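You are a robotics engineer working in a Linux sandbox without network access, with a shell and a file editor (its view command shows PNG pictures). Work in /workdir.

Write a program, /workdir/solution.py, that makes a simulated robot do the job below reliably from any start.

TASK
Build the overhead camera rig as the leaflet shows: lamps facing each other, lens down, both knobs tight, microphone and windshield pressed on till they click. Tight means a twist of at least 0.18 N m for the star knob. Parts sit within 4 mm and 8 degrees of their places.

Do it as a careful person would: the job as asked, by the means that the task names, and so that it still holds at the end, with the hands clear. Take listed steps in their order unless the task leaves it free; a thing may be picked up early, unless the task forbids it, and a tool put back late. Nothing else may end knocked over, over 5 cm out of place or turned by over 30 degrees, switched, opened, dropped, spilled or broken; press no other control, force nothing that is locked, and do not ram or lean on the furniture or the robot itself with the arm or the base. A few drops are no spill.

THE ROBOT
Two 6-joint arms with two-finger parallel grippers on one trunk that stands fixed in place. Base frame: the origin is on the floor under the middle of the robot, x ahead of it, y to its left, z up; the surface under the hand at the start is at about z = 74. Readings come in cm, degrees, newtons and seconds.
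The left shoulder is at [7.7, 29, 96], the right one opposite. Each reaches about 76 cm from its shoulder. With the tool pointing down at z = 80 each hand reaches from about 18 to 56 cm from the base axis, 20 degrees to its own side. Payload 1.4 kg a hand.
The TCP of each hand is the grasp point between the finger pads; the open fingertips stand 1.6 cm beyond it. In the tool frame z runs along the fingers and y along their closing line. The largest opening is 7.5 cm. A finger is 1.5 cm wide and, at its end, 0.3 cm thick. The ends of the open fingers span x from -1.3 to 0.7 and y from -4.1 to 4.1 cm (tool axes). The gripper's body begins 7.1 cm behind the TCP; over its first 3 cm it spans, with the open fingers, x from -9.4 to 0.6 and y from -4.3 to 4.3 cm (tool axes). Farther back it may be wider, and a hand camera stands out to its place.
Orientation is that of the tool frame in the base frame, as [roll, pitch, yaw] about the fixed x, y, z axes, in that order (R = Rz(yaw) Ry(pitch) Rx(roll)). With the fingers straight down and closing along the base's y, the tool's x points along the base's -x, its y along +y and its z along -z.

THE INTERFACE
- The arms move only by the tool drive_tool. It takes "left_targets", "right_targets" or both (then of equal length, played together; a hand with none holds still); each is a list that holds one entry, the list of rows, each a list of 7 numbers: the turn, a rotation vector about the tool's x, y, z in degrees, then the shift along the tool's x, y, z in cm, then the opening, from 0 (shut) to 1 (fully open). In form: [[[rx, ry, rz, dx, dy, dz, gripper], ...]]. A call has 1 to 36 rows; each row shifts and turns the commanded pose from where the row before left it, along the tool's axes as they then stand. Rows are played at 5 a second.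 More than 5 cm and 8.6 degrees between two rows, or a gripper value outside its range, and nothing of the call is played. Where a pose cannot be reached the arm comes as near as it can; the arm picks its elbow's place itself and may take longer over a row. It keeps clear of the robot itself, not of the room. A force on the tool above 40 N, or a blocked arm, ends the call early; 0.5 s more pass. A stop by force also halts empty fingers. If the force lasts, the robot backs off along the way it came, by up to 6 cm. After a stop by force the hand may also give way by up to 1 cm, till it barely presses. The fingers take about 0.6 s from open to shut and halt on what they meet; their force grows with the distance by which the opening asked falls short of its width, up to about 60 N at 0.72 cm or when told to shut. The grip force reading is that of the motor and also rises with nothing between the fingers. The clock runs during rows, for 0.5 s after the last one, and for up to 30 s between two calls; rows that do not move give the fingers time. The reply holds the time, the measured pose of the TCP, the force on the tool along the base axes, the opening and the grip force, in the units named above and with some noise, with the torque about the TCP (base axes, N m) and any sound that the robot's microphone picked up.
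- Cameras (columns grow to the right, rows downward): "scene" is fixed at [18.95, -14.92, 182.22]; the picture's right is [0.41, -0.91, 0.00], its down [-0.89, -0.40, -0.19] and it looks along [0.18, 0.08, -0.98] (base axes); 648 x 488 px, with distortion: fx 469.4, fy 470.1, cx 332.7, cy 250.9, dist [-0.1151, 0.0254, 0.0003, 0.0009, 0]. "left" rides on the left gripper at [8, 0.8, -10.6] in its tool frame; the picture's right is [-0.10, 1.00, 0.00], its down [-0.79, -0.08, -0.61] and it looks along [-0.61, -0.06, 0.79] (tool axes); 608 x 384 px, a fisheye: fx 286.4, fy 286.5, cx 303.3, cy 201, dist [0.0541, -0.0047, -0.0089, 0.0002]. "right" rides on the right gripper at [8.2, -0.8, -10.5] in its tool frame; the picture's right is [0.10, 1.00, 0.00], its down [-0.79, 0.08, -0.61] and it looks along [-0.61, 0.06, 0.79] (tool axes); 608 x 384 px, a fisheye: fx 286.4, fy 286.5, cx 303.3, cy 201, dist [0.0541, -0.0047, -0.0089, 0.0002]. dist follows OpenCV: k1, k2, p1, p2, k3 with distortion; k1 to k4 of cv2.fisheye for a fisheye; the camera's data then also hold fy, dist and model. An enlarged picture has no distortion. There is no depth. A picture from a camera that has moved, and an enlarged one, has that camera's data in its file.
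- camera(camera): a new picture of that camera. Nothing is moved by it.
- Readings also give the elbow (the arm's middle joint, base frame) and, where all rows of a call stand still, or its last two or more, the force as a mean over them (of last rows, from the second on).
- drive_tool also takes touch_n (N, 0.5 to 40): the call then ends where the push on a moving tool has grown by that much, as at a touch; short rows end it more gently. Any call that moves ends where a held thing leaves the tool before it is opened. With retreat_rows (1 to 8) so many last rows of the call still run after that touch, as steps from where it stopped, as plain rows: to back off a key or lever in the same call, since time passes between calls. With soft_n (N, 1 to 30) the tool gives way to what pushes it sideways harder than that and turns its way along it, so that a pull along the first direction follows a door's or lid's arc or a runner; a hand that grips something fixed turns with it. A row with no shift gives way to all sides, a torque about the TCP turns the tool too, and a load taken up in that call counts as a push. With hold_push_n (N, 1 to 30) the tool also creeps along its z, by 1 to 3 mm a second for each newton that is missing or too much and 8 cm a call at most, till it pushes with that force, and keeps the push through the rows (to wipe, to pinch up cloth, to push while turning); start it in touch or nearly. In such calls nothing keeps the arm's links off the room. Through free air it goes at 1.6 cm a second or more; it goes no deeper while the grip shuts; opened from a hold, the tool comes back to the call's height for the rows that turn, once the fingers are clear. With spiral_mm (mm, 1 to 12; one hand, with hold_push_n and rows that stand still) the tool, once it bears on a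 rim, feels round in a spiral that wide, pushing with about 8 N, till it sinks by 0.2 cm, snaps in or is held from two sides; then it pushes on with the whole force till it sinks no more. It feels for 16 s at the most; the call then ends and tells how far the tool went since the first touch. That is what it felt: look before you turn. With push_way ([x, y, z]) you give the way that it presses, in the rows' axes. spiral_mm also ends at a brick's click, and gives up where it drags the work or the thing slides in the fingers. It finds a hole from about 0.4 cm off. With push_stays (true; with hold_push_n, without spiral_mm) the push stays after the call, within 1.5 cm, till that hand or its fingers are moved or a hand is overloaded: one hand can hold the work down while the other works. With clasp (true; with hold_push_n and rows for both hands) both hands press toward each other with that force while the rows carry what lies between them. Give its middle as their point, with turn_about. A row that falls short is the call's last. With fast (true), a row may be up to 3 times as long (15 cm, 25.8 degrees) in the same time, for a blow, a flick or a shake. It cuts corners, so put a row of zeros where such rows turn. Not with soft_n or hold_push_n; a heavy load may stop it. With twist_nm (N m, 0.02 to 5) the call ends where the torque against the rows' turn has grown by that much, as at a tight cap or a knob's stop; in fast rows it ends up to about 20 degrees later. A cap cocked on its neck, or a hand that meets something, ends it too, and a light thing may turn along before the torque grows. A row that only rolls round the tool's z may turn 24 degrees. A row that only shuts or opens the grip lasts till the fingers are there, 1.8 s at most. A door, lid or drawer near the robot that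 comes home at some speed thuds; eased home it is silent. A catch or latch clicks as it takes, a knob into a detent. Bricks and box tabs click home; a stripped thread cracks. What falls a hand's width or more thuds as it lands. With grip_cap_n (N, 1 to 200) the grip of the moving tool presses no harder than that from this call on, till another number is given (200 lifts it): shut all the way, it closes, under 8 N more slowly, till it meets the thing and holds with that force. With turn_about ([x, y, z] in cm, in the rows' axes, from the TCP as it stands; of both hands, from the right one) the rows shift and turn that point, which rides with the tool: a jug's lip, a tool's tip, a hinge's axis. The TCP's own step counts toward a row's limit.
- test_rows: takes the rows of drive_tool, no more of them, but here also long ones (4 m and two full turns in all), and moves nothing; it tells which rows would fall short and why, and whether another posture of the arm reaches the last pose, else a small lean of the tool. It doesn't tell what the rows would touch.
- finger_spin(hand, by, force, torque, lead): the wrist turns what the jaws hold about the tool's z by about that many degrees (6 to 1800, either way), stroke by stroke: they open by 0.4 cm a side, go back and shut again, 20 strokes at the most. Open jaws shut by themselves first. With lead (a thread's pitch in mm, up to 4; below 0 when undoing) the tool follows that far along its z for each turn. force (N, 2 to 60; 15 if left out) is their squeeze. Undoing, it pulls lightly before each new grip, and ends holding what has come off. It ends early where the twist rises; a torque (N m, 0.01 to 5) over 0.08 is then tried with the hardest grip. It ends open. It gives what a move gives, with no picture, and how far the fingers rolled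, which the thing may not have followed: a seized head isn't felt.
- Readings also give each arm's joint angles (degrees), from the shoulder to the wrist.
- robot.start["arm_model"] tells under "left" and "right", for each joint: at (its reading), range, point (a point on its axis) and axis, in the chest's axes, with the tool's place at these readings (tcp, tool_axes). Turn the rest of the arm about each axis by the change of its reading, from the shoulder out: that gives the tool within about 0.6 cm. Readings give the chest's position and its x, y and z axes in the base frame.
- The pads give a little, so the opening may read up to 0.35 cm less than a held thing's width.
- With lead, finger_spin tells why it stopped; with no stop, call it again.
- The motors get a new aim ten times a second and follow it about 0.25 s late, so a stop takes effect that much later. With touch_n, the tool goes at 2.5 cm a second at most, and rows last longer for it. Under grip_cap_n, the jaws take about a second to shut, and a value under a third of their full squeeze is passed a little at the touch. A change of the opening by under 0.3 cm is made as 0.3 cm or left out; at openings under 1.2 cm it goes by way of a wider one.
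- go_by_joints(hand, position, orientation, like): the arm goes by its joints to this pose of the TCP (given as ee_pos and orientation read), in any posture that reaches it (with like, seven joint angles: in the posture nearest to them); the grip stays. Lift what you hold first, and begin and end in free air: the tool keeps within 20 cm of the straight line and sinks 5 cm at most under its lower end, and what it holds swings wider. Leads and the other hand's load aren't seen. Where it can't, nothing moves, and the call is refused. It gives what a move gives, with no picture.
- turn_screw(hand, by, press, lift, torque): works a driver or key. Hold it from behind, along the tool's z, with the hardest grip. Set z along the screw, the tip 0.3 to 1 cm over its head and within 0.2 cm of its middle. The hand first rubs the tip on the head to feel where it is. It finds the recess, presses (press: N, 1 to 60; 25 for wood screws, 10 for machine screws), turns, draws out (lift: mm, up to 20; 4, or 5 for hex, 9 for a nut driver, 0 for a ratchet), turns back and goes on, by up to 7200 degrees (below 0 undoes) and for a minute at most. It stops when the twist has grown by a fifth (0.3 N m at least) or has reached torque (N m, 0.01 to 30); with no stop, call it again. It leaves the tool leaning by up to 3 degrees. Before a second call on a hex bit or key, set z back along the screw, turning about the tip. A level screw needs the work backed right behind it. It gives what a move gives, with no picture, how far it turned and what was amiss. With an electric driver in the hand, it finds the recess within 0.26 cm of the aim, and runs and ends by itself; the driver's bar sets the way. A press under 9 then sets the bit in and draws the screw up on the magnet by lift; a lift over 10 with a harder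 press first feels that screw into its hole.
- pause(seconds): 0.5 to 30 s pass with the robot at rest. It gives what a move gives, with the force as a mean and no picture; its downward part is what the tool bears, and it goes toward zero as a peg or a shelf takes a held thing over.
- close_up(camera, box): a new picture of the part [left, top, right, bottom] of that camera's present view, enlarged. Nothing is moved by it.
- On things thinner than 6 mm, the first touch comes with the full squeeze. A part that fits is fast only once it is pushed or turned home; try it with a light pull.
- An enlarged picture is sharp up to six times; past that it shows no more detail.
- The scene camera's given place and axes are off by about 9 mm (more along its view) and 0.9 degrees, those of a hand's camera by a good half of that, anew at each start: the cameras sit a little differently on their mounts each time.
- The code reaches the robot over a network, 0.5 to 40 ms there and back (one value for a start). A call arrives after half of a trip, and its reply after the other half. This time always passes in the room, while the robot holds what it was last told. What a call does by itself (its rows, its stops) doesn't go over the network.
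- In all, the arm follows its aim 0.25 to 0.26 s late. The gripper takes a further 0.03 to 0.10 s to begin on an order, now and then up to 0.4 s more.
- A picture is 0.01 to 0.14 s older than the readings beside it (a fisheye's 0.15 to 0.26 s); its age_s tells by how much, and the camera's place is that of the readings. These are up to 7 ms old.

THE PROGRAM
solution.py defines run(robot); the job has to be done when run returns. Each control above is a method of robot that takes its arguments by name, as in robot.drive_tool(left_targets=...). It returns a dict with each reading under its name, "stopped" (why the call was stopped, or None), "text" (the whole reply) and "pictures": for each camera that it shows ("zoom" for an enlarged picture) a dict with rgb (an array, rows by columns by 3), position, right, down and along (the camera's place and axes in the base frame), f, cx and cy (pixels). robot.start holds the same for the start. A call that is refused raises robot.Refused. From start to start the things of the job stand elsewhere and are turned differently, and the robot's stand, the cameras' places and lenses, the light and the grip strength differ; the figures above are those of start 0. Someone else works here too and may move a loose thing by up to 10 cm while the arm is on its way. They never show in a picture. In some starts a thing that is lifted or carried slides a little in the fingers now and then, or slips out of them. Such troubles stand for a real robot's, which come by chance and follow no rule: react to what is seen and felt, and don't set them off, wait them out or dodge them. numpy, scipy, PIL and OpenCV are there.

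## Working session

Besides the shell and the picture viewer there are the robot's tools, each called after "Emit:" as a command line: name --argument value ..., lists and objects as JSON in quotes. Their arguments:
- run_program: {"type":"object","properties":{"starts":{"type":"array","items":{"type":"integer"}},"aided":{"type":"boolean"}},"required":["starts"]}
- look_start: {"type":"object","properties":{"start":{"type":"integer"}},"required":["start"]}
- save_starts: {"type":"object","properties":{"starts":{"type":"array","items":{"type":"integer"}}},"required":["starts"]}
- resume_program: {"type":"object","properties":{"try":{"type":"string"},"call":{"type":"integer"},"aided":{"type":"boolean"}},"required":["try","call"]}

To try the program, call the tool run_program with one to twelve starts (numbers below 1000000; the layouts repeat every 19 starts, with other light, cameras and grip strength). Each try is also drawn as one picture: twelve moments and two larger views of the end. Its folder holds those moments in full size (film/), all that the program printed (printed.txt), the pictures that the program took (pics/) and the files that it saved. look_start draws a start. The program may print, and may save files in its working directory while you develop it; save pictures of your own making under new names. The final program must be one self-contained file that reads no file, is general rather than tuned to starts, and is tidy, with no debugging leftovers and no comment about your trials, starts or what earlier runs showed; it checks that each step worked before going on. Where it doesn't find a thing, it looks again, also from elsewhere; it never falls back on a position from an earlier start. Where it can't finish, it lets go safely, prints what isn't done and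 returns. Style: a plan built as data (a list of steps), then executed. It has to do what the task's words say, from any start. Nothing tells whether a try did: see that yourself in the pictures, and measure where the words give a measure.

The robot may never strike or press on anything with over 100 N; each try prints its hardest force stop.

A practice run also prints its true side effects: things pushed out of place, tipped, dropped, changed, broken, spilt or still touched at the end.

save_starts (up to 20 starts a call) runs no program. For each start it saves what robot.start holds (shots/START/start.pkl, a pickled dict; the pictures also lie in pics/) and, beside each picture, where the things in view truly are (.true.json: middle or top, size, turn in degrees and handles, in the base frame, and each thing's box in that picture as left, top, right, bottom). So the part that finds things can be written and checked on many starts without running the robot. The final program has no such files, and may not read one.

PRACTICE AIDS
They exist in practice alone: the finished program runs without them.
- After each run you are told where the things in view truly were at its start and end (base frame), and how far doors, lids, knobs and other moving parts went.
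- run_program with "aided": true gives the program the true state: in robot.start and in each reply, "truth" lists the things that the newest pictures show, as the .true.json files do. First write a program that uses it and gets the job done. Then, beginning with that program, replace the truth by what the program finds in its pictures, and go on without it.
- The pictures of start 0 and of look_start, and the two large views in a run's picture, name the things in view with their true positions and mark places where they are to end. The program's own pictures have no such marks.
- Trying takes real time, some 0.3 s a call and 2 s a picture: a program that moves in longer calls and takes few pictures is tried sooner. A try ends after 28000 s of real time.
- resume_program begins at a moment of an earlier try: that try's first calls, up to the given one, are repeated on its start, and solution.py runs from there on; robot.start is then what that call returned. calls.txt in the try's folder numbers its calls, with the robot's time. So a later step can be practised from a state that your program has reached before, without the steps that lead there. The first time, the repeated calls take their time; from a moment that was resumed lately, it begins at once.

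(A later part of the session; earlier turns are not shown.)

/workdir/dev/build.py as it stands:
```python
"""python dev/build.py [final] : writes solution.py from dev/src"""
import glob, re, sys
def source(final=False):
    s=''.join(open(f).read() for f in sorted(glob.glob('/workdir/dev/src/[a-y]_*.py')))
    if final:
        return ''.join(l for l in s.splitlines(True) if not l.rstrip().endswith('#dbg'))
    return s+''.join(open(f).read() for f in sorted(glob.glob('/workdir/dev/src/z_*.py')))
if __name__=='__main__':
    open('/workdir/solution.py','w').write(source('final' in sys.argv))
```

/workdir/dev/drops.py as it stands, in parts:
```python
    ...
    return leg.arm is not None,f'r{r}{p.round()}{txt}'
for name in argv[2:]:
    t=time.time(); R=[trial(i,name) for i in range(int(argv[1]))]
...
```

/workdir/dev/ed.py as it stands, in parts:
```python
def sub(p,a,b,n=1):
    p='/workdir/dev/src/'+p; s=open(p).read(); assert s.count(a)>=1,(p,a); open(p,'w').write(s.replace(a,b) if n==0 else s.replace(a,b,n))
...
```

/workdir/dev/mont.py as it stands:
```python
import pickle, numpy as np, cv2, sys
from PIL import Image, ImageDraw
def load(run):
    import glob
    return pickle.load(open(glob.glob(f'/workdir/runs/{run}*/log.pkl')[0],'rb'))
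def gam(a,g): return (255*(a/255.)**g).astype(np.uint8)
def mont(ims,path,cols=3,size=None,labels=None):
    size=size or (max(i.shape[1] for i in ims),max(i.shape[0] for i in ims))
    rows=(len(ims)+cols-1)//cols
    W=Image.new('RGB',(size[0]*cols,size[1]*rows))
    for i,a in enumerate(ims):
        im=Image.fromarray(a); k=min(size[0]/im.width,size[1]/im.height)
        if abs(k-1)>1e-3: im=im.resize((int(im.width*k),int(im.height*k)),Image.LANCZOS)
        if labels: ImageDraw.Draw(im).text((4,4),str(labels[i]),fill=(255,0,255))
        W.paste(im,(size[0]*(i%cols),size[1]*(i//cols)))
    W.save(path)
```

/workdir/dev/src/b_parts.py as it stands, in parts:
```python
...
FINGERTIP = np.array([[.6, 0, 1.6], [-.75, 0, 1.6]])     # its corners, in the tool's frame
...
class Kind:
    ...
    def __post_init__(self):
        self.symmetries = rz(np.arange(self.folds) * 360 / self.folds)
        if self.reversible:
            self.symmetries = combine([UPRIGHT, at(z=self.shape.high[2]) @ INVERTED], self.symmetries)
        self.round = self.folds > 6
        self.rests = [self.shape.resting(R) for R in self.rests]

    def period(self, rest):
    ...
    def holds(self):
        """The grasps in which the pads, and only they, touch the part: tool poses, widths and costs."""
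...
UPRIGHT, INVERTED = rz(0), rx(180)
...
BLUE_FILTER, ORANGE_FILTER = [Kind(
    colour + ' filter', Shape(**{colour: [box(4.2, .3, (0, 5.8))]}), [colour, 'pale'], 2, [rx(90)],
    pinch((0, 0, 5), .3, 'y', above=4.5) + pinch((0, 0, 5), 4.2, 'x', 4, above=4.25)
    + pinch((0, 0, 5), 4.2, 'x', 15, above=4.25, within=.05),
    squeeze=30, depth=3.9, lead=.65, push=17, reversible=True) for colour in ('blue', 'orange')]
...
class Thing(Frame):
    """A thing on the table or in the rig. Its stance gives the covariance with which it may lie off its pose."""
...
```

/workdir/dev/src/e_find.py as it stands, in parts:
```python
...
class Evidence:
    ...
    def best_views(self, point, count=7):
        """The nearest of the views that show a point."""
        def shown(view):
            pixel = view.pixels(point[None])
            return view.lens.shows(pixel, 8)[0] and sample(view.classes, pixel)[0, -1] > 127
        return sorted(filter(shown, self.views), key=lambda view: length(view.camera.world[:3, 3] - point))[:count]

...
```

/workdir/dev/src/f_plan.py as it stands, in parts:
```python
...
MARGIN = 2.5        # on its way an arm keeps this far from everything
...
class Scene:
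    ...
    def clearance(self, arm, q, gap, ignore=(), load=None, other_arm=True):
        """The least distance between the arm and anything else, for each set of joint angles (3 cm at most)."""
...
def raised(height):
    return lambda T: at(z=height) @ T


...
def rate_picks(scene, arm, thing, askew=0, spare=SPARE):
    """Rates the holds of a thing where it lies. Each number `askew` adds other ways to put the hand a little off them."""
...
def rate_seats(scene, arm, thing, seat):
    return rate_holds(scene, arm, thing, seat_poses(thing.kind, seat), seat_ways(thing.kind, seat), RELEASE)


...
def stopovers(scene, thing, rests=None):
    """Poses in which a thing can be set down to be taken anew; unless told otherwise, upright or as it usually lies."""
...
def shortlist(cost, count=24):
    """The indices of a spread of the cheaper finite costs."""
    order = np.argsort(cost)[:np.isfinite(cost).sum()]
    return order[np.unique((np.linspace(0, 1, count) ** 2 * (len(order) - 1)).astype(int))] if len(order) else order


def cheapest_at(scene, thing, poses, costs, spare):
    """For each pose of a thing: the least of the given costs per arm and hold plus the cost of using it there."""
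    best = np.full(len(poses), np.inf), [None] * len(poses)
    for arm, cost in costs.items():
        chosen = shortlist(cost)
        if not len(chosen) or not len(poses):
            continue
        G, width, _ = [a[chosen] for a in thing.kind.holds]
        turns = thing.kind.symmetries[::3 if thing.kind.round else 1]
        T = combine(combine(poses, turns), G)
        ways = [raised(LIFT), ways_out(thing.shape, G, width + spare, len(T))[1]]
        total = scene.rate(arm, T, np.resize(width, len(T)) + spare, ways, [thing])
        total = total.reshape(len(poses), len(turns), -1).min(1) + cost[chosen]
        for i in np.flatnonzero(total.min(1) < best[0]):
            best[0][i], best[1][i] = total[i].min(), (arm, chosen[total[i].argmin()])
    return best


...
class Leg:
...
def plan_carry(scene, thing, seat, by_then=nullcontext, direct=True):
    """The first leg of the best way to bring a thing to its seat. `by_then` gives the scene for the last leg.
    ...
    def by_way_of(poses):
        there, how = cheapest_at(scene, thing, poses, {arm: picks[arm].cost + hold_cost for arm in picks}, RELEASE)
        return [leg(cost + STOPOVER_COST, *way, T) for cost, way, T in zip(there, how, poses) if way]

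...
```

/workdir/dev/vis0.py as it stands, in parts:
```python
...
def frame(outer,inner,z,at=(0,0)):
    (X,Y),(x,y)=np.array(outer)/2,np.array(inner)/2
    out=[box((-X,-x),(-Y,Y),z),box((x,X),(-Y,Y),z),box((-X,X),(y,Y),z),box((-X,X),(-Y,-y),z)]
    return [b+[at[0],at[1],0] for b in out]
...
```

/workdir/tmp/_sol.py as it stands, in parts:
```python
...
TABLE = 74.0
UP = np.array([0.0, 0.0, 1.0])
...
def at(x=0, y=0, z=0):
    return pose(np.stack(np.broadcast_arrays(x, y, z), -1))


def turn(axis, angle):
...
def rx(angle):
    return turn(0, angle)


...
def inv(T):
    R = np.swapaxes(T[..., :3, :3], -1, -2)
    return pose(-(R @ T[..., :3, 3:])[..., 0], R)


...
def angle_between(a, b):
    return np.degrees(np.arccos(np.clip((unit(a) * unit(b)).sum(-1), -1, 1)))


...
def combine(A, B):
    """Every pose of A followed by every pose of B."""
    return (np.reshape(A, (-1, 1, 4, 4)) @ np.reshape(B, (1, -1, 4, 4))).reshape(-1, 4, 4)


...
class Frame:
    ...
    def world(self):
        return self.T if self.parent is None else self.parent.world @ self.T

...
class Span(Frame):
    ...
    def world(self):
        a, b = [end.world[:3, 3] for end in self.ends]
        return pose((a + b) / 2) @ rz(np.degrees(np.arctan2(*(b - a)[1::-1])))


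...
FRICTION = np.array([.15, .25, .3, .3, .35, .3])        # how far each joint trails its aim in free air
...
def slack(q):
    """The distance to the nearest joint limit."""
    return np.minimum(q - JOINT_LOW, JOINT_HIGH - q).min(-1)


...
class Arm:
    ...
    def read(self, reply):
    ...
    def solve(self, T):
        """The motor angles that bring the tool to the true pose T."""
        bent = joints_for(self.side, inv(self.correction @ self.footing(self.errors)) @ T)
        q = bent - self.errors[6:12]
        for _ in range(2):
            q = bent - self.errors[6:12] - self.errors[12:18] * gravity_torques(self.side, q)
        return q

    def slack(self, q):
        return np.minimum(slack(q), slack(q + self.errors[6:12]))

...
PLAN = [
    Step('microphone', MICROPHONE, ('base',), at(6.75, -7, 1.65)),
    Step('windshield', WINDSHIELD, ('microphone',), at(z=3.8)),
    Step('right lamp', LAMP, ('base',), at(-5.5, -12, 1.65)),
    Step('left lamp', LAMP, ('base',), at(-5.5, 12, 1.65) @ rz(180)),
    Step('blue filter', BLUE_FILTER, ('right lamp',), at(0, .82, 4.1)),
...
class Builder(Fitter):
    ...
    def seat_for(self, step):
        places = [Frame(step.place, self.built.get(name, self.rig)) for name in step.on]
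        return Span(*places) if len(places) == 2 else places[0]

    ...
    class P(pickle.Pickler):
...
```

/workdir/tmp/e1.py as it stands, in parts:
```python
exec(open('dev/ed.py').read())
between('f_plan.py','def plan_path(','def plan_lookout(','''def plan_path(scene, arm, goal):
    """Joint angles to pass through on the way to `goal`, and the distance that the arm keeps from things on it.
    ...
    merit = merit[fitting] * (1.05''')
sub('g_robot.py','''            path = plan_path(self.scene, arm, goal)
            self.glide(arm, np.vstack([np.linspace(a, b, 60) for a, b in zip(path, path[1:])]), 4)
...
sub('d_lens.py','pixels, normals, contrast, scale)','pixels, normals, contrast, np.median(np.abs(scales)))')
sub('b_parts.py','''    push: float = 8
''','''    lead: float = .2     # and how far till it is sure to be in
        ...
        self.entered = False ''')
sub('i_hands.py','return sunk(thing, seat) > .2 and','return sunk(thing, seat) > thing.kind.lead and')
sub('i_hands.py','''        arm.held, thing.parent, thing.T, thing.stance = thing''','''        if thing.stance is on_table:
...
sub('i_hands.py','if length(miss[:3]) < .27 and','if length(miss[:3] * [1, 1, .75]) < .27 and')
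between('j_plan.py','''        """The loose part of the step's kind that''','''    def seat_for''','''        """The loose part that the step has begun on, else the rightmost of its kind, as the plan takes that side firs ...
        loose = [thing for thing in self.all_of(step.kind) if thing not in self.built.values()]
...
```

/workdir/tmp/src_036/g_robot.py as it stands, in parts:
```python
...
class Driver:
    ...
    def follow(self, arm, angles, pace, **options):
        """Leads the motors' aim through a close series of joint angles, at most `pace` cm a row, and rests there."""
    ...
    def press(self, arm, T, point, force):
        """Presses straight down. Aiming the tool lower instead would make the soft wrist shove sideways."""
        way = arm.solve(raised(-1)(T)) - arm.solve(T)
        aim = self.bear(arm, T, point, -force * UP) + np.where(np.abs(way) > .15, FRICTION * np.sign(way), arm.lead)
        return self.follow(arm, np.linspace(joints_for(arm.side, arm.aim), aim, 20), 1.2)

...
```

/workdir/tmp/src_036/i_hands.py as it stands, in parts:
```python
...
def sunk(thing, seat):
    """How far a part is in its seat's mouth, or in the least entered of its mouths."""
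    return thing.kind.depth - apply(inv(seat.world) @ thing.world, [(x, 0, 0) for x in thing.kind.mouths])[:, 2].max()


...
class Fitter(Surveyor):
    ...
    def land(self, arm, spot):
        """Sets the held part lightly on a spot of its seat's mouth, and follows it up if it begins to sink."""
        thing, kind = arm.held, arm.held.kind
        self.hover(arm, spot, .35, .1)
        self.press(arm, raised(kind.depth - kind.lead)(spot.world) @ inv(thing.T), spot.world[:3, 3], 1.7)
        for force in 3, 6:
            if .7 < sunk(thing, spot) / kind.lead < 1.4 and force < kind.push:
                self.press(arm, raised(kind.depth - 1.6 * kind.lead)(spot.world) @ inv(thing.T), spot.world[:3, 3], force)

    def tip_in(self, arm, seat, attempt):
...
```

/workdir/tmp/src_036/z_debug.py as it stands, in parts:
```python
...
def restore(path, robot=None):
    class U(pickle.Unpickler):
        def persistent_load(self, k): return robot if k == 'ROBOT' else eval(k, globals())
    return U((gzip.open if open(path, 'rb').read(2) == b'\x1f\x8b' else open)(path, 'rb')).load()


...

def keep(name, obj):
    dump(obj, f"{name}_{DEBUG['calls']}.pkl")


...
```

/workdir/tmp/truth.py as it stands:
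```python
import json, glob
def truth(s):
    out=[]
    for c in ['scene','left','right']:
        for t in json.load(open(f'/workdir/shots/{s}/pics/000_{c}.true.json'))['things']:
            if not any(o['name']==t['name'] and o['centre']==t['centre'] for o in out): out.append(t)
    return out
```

```bash
cd /workdir && export OMP_NUM_THREADS=1 && python - <<'E'
exec(open('dev/ed.py').read())
sub('f_plan.py','''    best = np.full(len(poses), np.inf), [None] * len(poses)
    for arm, cost in costs.items():
        chosen = shortlist(cost)
        if not len(chosen) or not len(poses):
            continue
        G, width, _ = [a[chosen] for a in thing.kind.holds]
        turns = thing.kind.symmetries[::3 if thing.kind.round else 1]
''','''    best, turns = (np.full(len(poses), np.inf), [None] * len(poses)), thing.kind.symmetries[::3 if thing.kind.round else 1]
    for arm, cost in costs.items():
        chosen = shortlist(np.where(from_above(thing.kind.holds[0], combine(poses, turns)), cost, np.inf))
        if not len(chosen):
            continue
        G, width, _ = [a[chosen] for a in thing.kind.holds]
''')
sub('f_plan.py','''def cheapest_at(''','''def from_above(holds, poses):
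    """Which holds have the fingers level and above the table in any of a thing's poses."""
    heights = np.einsum('pi,hij->phj', np.unique(poses[:, 2].round(3), axis=0), holds)
    tips = heights[..., :3] @ FINGERTIP.T + heights[..., 3:]
    return ((heights[..., 2] < .2) & (np.abs(heights[..., 1]) < .3) & (tips.min(-1) > TABLE)).any(0)


def cheapest_at(''')
sub('z_debug.py','''def keep(name''','''Kind.__repr__ = lambda self: self.name


def keep(name''')
E
cat > tmp/q1.py <<'E'
exec(open('/workdir/dev/lib.py').read())
b=restore('runs/037_start180/cp_573.pkl')[0]
for t in b.scene.things: t.shape=t.kind.shape
step=PLAN[5]; thing=Thing(ORANGE_FILTER,at(27.7,-19.2,74.15)@rx(90),None,on_table); b.scene.things.append(thing)
seat=b.seat_for(step).world; G,w,c=thing.kind.holds
for arm in b.arms:
    S=rate_seats(b.scene,arm,thing,seat); print(arm.name, [round(float(angle_between(G[i][:3,2],-UP))) for i in np.flatnonzero(np.isfinite(S.cost)&(c>10))])
leg=plan_carry(b.scene,thing,seat); print(leg.cost,leg.stopover)
print(cheapest_at(b.scene,thing,[],{b.arms[0]:c},1))
E
python tmp/q1.py 2>&1 | tail -20
```

```text
left [180, 175, 170, 165, 160, 25, 20, 15, 10, 5, 0, 5, 10, 15, 20, 25, 30, 160, 165, 170, 175]
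right [50, 45, 40, 35, 30, 25, 20, 15, 135, 140, 145, 150, 155, 160, 165, 170]
inf None
(array([], dtype=float64), [])
```

```bash
cd /workdir && export OMP_NUM_THREADS=1 && cat > tmp/q1.py <<'E'
exec(open('/workdir/dev/lib.py').read())
b=restore('runs/037_start180/cp_573.pkl')[0]
for t in b.scene.things: t.shape=t.kind.shape
step=PLAN[5]; thing=Thing(ORANGE_FILTER,at(27.7,-19.2,74.15)@rx(90),None,on_table); b.scene.things.append(thing)
seat=b.seat_for(step).world; G,w,c=thing.kind.holds
def nm(i): return f"{angle_between(G[i][:3,2],-UP):.0f}{'c' if G[i][2,0]<0 else 'h'}"
st=stopovers(b.scene,thing); print(len(st), np.unique(np.array(st)[::12,:2,3].round(),axis=0))
for arm in b.arms:
    S=rate_seats(b.scene,arm,thing,seat); ok=np.flatnonzero(np.isfinite(S.cost)&(c>10)); print(arm.name, [nm(i) for i in ok])
    print('  above',[nm(i) for i in np.flatnonzero(from_above(G,combine(st,thing.kind.symmetries))&np.isfinite(S.cost))])
    feas=set()
    for T in st[::2]:
        thing.T=T; P=rate_picks(b.scene,arm,thing); feas|=set(np.flatnonzero(np.isfinite(P.cost)))
    print('  picks',[nm(i) for i in sorted(feas)])
    for i in sorted(feas):
        if angle_between(G[i][:3,2],-UP)<70:
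            for sym in thing.kind.symmetries[:2]:
                q=arm.solve(seat@sym@G[i]); print('    ',nm(i),q,arm.slack(q).round(1),b.scene.clearance(arm,q,5.2,[thing],other_arm=False).round(2)) if arm.slack(q)>-15 else 0
E
python tmp/q1.py 2>&1 | tail -50
```

```text
108 [[ 28. -19.]
 [ 28.  -5.]
 [ 36.  51.]
 [ 42. -43.]
 [ 44.   1.]
 [ 46.  47.]
 [ 48. -35.]
 [ 52. -45.]
 [ 54. -27.]]
left ['180h', '175c', '170c', '165c', '160c', '25c', '20c', '15c', '10c', '5c', '0c', '5h', '10h', '15h', '20h', '25h', '30h', '160h', '165h', '170h', '175h']
  above ['180h', '175c', '170c', '165c', '160c', '155c', '150c', '30c', '25c', '20c', '15c', '10c', '5c', '0c', '5h', '10h', '15h', '20h', '25h', '30h', '35h', '160h', '165h', '170h', '175h', '180h', '175c', '170c', '165c', '160c', '25c', '20c', '15c', '10c', '5c', '0c', '5h', '10h', '15h', '20h', '25h', '30h', '160h', '165h', '170h', '175h']
  picks ['140c', '135c', '130c', '125c', '120c', '115c', '110c', '105c', '100c', '95c', '90c', '85c', '80c', '75c', '70c', '65c', '60c', '55c', '40h', '45h', '50h', '55h', '60h', '65h', '70h', '75h', '80h', '85h', '90h', '95h', '100h', '105h', '110h', '115h', '120h', '125h']
     65c [  8.17  27.11 117.59  17.91  24.98 -70.95] 10.0 -1.27
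     60c [  9.81  25.71 116.18  21.1   30.18 -70.55] 15.2 -1.25
     55c [ 11.6   24.65 114.61  24.05  35.39 -69.87] 20.4 -1.24
     40h [  7.24  29.78 114.27  29.33  49.36  99.85] 18.2 0.46
     45h [  5.81  31.61 115.15  26.96  44.25  98.58] 19.4 -0.59
     50h [  4.58  33.73 115.78  24.62  39.16  97.44] 20.6 -1.68
     55h [  3.55  36.12 116.18  22.3   34.09  96.46] 19.1 -2.21
     60h [  2.75  38.73 116.37  19.92  29.03  95.7 ] 14.0 -2.99
     65h [  2.17  41.51 116.4   17.36  23.99  95.24] 9.0 -2.99
right ['50c', '45c', '40c', '35c', '30c', '25c', '20c', '15c', '135h', '140h', '145h', '150h', '155h', '160h', '165h', '170h']
  above ['75c', '70c', '65c', '60c', '55c', '50c', '45c', '40c', '35c', '30c', '25c', '20c', '120h', '125h', '130h', '135h', '140h', '145h', '150h', '155h', '160h', '165h', '50c', '45c', '40c', '35c', '30c', '25c', '20c', '15c', '135h', '140h', '145h', '150h', '155h', '160h', '165h', '170h']
  picks ['140c', '135c', '130c', '125c', '120c', '115c', '110c', '105c', '100c', '95c', '90c', '85c', '80c', '75c', '70c', '65c', '60c', '55c', '40h', '45h', '50h', '55h', '60h', '65h', '70h', '75h', '80h', '85h', '90h', '95h', '100h', '105h', '110h', '115h', '120h', '125h']
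     65c [ 36.31  34.13 111.66 -23.9   40.47 -25.3 ] 25.5 0.55
     60c [ 37.38  33.44 107.58 -13.67  43.72 -28.71] 28.7 0.57
     55c [ 38.54  33.48 103.07  -4.31  47.2  -31.38] 32.2 0.59
```

```bash
cd /workdir && export OMP_NUM_THREADS=1 && (python dev/dry.py "range(0,19,2)" > tmp/dryA.txt 2>&1 &) ; timeout 500 python dev/dry.py "range(1,19,2)"; sleep 40; cat tmp/dryA.txt
```

```text
1 * 4r 9r4r 2r 2l 3r 4r 6r 2l 4r 5r 5l 4r 4l (24s, paths 4s)
3 * 5r 10r4r 1r 3l 3r 4r 4l 3l 5l 6l 6r 6r 4l (18s, paths 3s)
5 * 17r4r 9r4l 3r 2l 3r 4r 3l 2l 4l 5r 4l 8r4r 4l (20s, paths 3s)
7 * 10r5r 5r 4r 5l2l 3r 3r 4r 3l 5r 5r 4l 3r 5r (20s, paths 5s)
9 * 5r 4r 7r2r 2l 3r 4r 6l 2l 5r 11l4r 7l 8r4r 4l (20s, paths 5s)
11 * 11r5r 9r4r 2r 3l 3r 4r 5l 3l 6r 11l4r 5l 4r 7l4r (19s, paths 4s)
13 * 9r 4r 4r 2l 3r 4r 4r 2l 5r 5r 5l 4r 4r (18s, paths 4s)
15 * 11r5r 4r 2r 2l 4r 4r 4r 2l 5l 5l 6l 5r 5r (19s, paths 3s)
17 * 12r5r 14r4r 9r2r 2l 3r 4r 5r 3l <right knob 13> 5r 4r 5l 4r 5l (25s, paths 4s)
0 * 13r8r 10r4r 2r 1l 3r 3r 4r 3l 10r 5r 4l 3r 8l4r (25s, paths 5s)
2 * 10r5r 4r 2r 2r 3r 4r 13l7r 3l 5r 4r 5l 5r 4r (20s, paths 5s)
4 * 10r5r 5r 3r 3l 3r 3r 3r 2l 5r 10l4r 10l4l 3r 4l (20s, paths 4s)
6 * 11r5r 4r 1r 2r 3r 3r 4r 3l 5r 4r 4r 4r 7l3r (19s, paths 3s)
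8 * 11r5r 5r 2r 2l 2r 3r 4r 3l 4r 5r 5l 4r 6l (17s, paths 3s)
10 * 10r5r 13r4r 1r 3l 3r 3r 5r 3l 4r 4r 5l 4r 4r (20s, paths 4s)
12 * 10r5r 8r 2r 2r 3r 3r 3r 3l 4r 4r 5r 3r 6l (18s, paths 3s)
14 * 10r5r 9r4r 2r 2r 8r 8r 4l 3l 4r 4r 5l 4r 6l (19s, paths 4s)
16 * 6r 9r4r 3r 3l 4r 4r 4l 3l 5r 9r 4l 4r(,~1.6,) 4l (23s, paths 5s)
18 * 8r 18r4r 9r2r 3r 3r 4r 4r 3l 16r 5r 6l 6r 7l4r (19s, paths 3s)
```

```bash
cd /workdir && export OMP_NUM_THREADS=1 && sed 's/^for name in argv\[2:\]:/from_above=lambda h,p: np.full(len(h),len(p)>0)\nfor name in argv[2:]:/' dev/drops.py > tmp/drops0.py && (timeout 570 python tmp/drops0.py 19 "orange filter" "blue filter" "left lamp" "camera" > tmp/dA.txt 2>&1 &) ; sleep 3; timeout 570 python dev/drops.py 19 "orange filter" "blue filter" "left lamp" "camera" | cut -c1-400; echo; cut -c1-400 tmp/dA.txt
```

```text
orange filter 19 of 19 61s 
blue filter 19 of 19 19s 
left lamp 19 of 19 21s r4[54. -1.] 16^ 3 | r5[29. 24.] 19^ 3 | r1[39. 11.] 12^ 2 | r3[36. 28.] 12^ 3 | r5[47. 24.] 19^ 4 | r1[32. 23.] 7^ 2 | r3[56. 12.] 15^ 3 | r4[50. 18.] 10^ 2 | r5[40. 19.] 19^ 3
camera 19 of 19 7s r1[60. 11.] 19^ 5 | r3[39. 38.] 6^ 4 | r1[34. 24.] 19^ 5 | r2[35. 23.] 7^ 7 3 | r1[48. 17.] 23^ 4 | r3[43. 38.] 6^ 5 | r1[25.  6.] 19^ 4 | r3[28. 14.] 9^ 4 | r1[63. 11.] 22^ 6

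orange filter 17 of 19 61s r0[ 33. -39.] inf | r0[ 60. -38.] inf
blue filter 19 of 19 18s 
left lamp 19 of 19 21s r4[54. -1.] 16^ 3 | r5[29. 24.] 19^ 3 | r1[39. 11.] 12^ 2 | r3[36. 28.] 12^ 3 | r5[47. 24.] 19^ 4 | r1[32. 23.] 7^ 2 | r3[56. 12.] 15^ 3 | r4[50. 18.] 10^ 2 | r5[40. 19.] 19^ 3
camera 19 of 19 7s r1[60. 11.] 19^ 5 | r3[39. 38.] 6^ 4 | r1[34. 24.] 19^ 5 | r2[35. 23.] 7^ 7 3 | r1[48. 17.] 23^ 4 | r3[43. 38.] 6^ 5 | r1[25.  6.] 19^ 4 | r3[28. 14.] 9^ 4 | r1[63. 11.] 22^ 6
```

```bash
cd /workdir && python dev/build.py final && wc solution.py && awk 'length>120 {print FNR": "$0}' solution.py; python dev/lint.py | grep -v "unused local"; head -42 solution.py
```

```text
  2431  15326 124348 solution.py
345:     wood=[box(12.4, 4.4, (0, .56))] + twice(walls((5.6, 1.76), (4.45, .45), (.56, 2.18)), 3.3)), ['wood', 'blue'], 2, [UPRIGHT])
1102:         trials.append((result.support[thing] + .02 * (not trials), result, {frame: frame.T for frame in (thing, *priors)}))
1223:     clear = [(shape.distance(apply(backed(d)(holds), balls[..., :3])) - balls[..., 3]).min(-1) > 1.2 for d in distances[:-1]]
1256:     """Rates the holds of a thing where it lies. Each number `askew` adds other ways to put the hand a little off them."""
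1324:     best, turns = (np.full(len(poses), np.inf), [None] * len(poses)), thing.kind.symmetries[::3 if thing.kind.round else 1]
1379:                 tilted = by_way_of(stopovers(scene, thing, [turn(axis, way * a) for axis in (0, 1) for way in (1, -1) for a in tilts]))
1508:         if stopped := self.follow(arm, angles + np.where(np.abs(last) > FRICTION / 8, FRICTION * np.sign(last), arm.lead), pace):
1527:         room = [self.scene.clearance(arm, each, arm.gap, load=arm.held, other_arm=False) for each in (q, (q + arm.q) / 2)]
1542:         """Slides to T, and makes up for what the soft joints leave over. On something just short of T, it comes to rest."""
1660:                 if self.surveys > 1 and min(arm.slack(q), self.scene.clearance(arm, q, arm.gap, load=arm.held)) < MARGIN:
1715:         views, parts = evidence.best_views(found.middle), [thing for thing in self.scene.things if thing is not self.rig]
1898:         """Gets the fingers round a part that barely fits between them: one goes down first and shoves it along a little."""
1923:         starts += [pose(drop * down) @ ry(angle) @ thing.T for drop in (0, 1.2, 2.4, -1.2) for angle in (0, 15, -15, 30, -30)]
1959:         place = self.best_pose(arm, combine(places, thing.kind.symmetries[::3 if thing.kind.round else 1]), [raised(LIFT)])
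2029:                 self.press(arm, raised(kind.depth - 1.6 * kind.lead)(spot.world) @ inv(thing.T), spot.world[:3, 3], force)
2239:         """The loose part that the step has begun on, else the rightmost of its kind, as the plan takes that side first."""
2278:                 costs = (min(rate_picks(self.scene, arm, thing, askew).cost.min() for arm in self.arms) for askew in range(3))
2289:         """Picks up a step's part. Gives the arm if it can seat the part; else the part is set down in a better place."""
attrs never read set()
attrs never set {'STRAY', 'USUAL', 'PRIOR'}
lines 2431 >120: 18 >130: 1
"""Builds the overhead camera rig of the leaflet with two arms.

The hands' cameras survey the table and calibrate the arms against the rig's base. For each step
of PLAN the part is found, a grasp is chosen that suits both its present and its final place (by
way of the table if none does), and the part is lined up by sight, seated by feel and inspected.
Lengths are in cm, angles in degrees, forces in N. A pose is a 4 x 4 matrix.
"""
from contextlib import contextmanager, nullcontext, suppress
from copy import copy
from dataclasses import dataclass, replace
from functools import cached_property
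from itertools import chain, compress, product

import cv2
import numpy as np
from scipy import linalg, ndimage
from scipy.spatial import ConvexHull
from scipy.spatial.transform import Rotation

TABLE = 74.0
UP = np.array([0.0, 0.0, 1.0])


class Mishap(Exception):
    """Something did not go as planned; the step is tried again."""


# ---------------------------------------------------------------------------------- geometry

def pose(position=(0, 0, 0), rotation=None):
    position = np.asarray(position, float)
    T = np.tile(np.eye(4), position.shape[:-1] + (1, 1))
    T[..., :3, 3] = position
    if rotation is not None:
        T[..., :3, :3] = rotation
    return T


def at(x=0, y=0, z=0):
    return pose(np.stack(np.broadcast_arrays(x, y, z), -1))
```

```bash
cd /workdir && python - <<'E'
exec(open('dev/ed.py').read())
sub('b_parts.py',"(.56, 2.18)), 3.3)), ['wood', 'blue'], 2, [UPRIGHT])","(.56, 2.18)), 3.3)),\n    ['wood', 'blue'], 2, [UPRIGHT])")
sub('b_parts.py',"""        self.round = self.folds > 6
""","""        self.round = self.folds > 6
        self.few_symmetries = self.symmetries[::3 if self.round else 1]
""")
sub('e_find.py',"""        trials.append((result.support[thing] + .02 * (not trials), result, {frame: frame.T for frame in (thing, *priors)}))""",
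"""        ends = {frame: frame.T for frame in (thing, *priors)}
        trials.append((result.support[thing] + .02 * (not trials), result, ends))""")
sub('f_plan.py',""".min(-1) > 1.2 for d in distances[:-1]]""",""".min(-1) > 1.2
             for d in distances[:-1]]""")
sub('f_plan.py',"""Each number `askew` adds other ways to put the hand a little off them.""","""Each number `askew` adds other ways to be a little off them.""")
sub('f_plan.py',"""    best, turns = (np.full(len(poses), np.inf), [None] * len(poses)), thing.kind.symmetries[::3 if thing.kind.round else 1]""",
"""    best, turns = (np.full(len(poses), np.inf), [None] * len(poses)), thing.kind.few_symmetries""")
sub('f_plan.py',"""                tilted = by_way_of(stopovers(scene, thing, [turn(axis, way * a) for axis in (0, 1) for way in (1, -1) for a in tilts]))
""","""                rests = [turn(axis, way * a) for axis in (0, 1) for way in (1, -1) for a in tilts]
                tilted = by_way_of(stopovers(scene, thing, rests))
""")
sub('g_robot.py',"""        if stopped := self.follow(arm, angles + np.where(np.abs(last) > FRICTION / 8, FRICTION * np.sign(last), arm.lead), pace):""",
"""        lead = np.where(np.abs(last) > FRICTION / 8, FRICTION * np.sign(last), arm.lead)
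        if stopped := self.follow(arm, angles + lead, pace):""")
sub('g_robot.py',"""load=arm.held, other_arm=False) for each in (q, (q + arm.q) / 2)]""","""load=arm.held, other_arm=False)
                for each in (q, (q + arm.q) / 2)]""")
sub('g_robot.py','''"""Slides to T, and makes up for what the soft joints leave over. On something just short of T, it comes to rest."""''',
'''"""Slides to T, or onto something just short of it, and makes up for what the soft joints leave over."""''')
sub('h_eyes.py',"""                if self.surveys > 1 and min(arm.slack(q), self.scene.clearance(arm, q, arm.gap, load=arm.held)) < MARGIN:
""","""                room = min(arm.slack(q), self.scene.clearance(arm, q, arm.gap, load=arm.held))
                if self.surveys > 1 and room < MARGIN:
""")
sub('h_eyes.py',"""        views, parts = evidence.best_views(found.middle), [thing for thing in self.scene.things if thing is not self.rig]
""","""        views = evidence.best_views(found.middle)
        parts = [thing for thing in self.scene.things if thing is not self.rig]
""")
sub('i_hands.py',"one goes down first and shoves it along a little.","one goes down first and shoves it along.")
sub('i_hands.py',"""@ thing.T for drop in (0, 1.2""","""@ thing.T
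                   for drop in (0, 1.2""")
sub('i_hands.py',"thing.kind.symmetries[::3 if thing.kind.round else 1]","thing.kind.few_symmetries")
sub('i_hands.py',"""        for force in 3, 6:
            if .7 < sunk(thing, spot) / kind.lead < 1.4 and force < kind.push:
                self.press(arm, raised(kind.depth - 1.6 * kind.lead)(spot.world) @ inv(thing.T), spot.world[:3, 3], force)
""","""        deeper = raised(kind.depth - 1.6 * kind.lead)(spot.world) @ inv(thing.T)
        for force in 3, 6:
            if .7 < sunk(thing, spot) / kind.lead < 1.4 and force < kind.push:
                self.press(arm, deeper, spot.world[:3, 3], force)
""")
sub('j_plan.py',"else the rightmost of its kind, as the plan takes that side first.","else the rightmost of its kind: that side comes first.")
sub('j_plan.py',""".cost.min() for arm in self.arms) for askew in range(3))""",""".cost.min() for arm in self.arms)
                         for askew in range(3))""")
sub('j_plan.py',"Gives the arm if it can seat the part; else the part is set down in a better place.","Gives the arm if it can seat the part; else it is set down in a better place.")
E
python dev/build.py final && python dev/lint.py | grep -v "unused local"; python dev/build.py && rm -rf runs/029_* runs/03[2-5]_*; df -h . | tail -1; python -c "print([(s,s%19) for s in (199,190,192,193,196,197,198,200,203,204,205,218)])"
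```

```text
attrs never read set()
attrs never set {'STRAY', 'PRIOR', 'USUAL'}
lines 2443 >120: 0 >130: 0
/dev/vda        252G  9.2G   73G  12% /
[(199, 9), (190, 0), (192, 2), (193, 3), (196, 6), (197, 7), (198, 8), (200, 10), (203, 13), (204, 14), (205, 15), (218, 9)]
```

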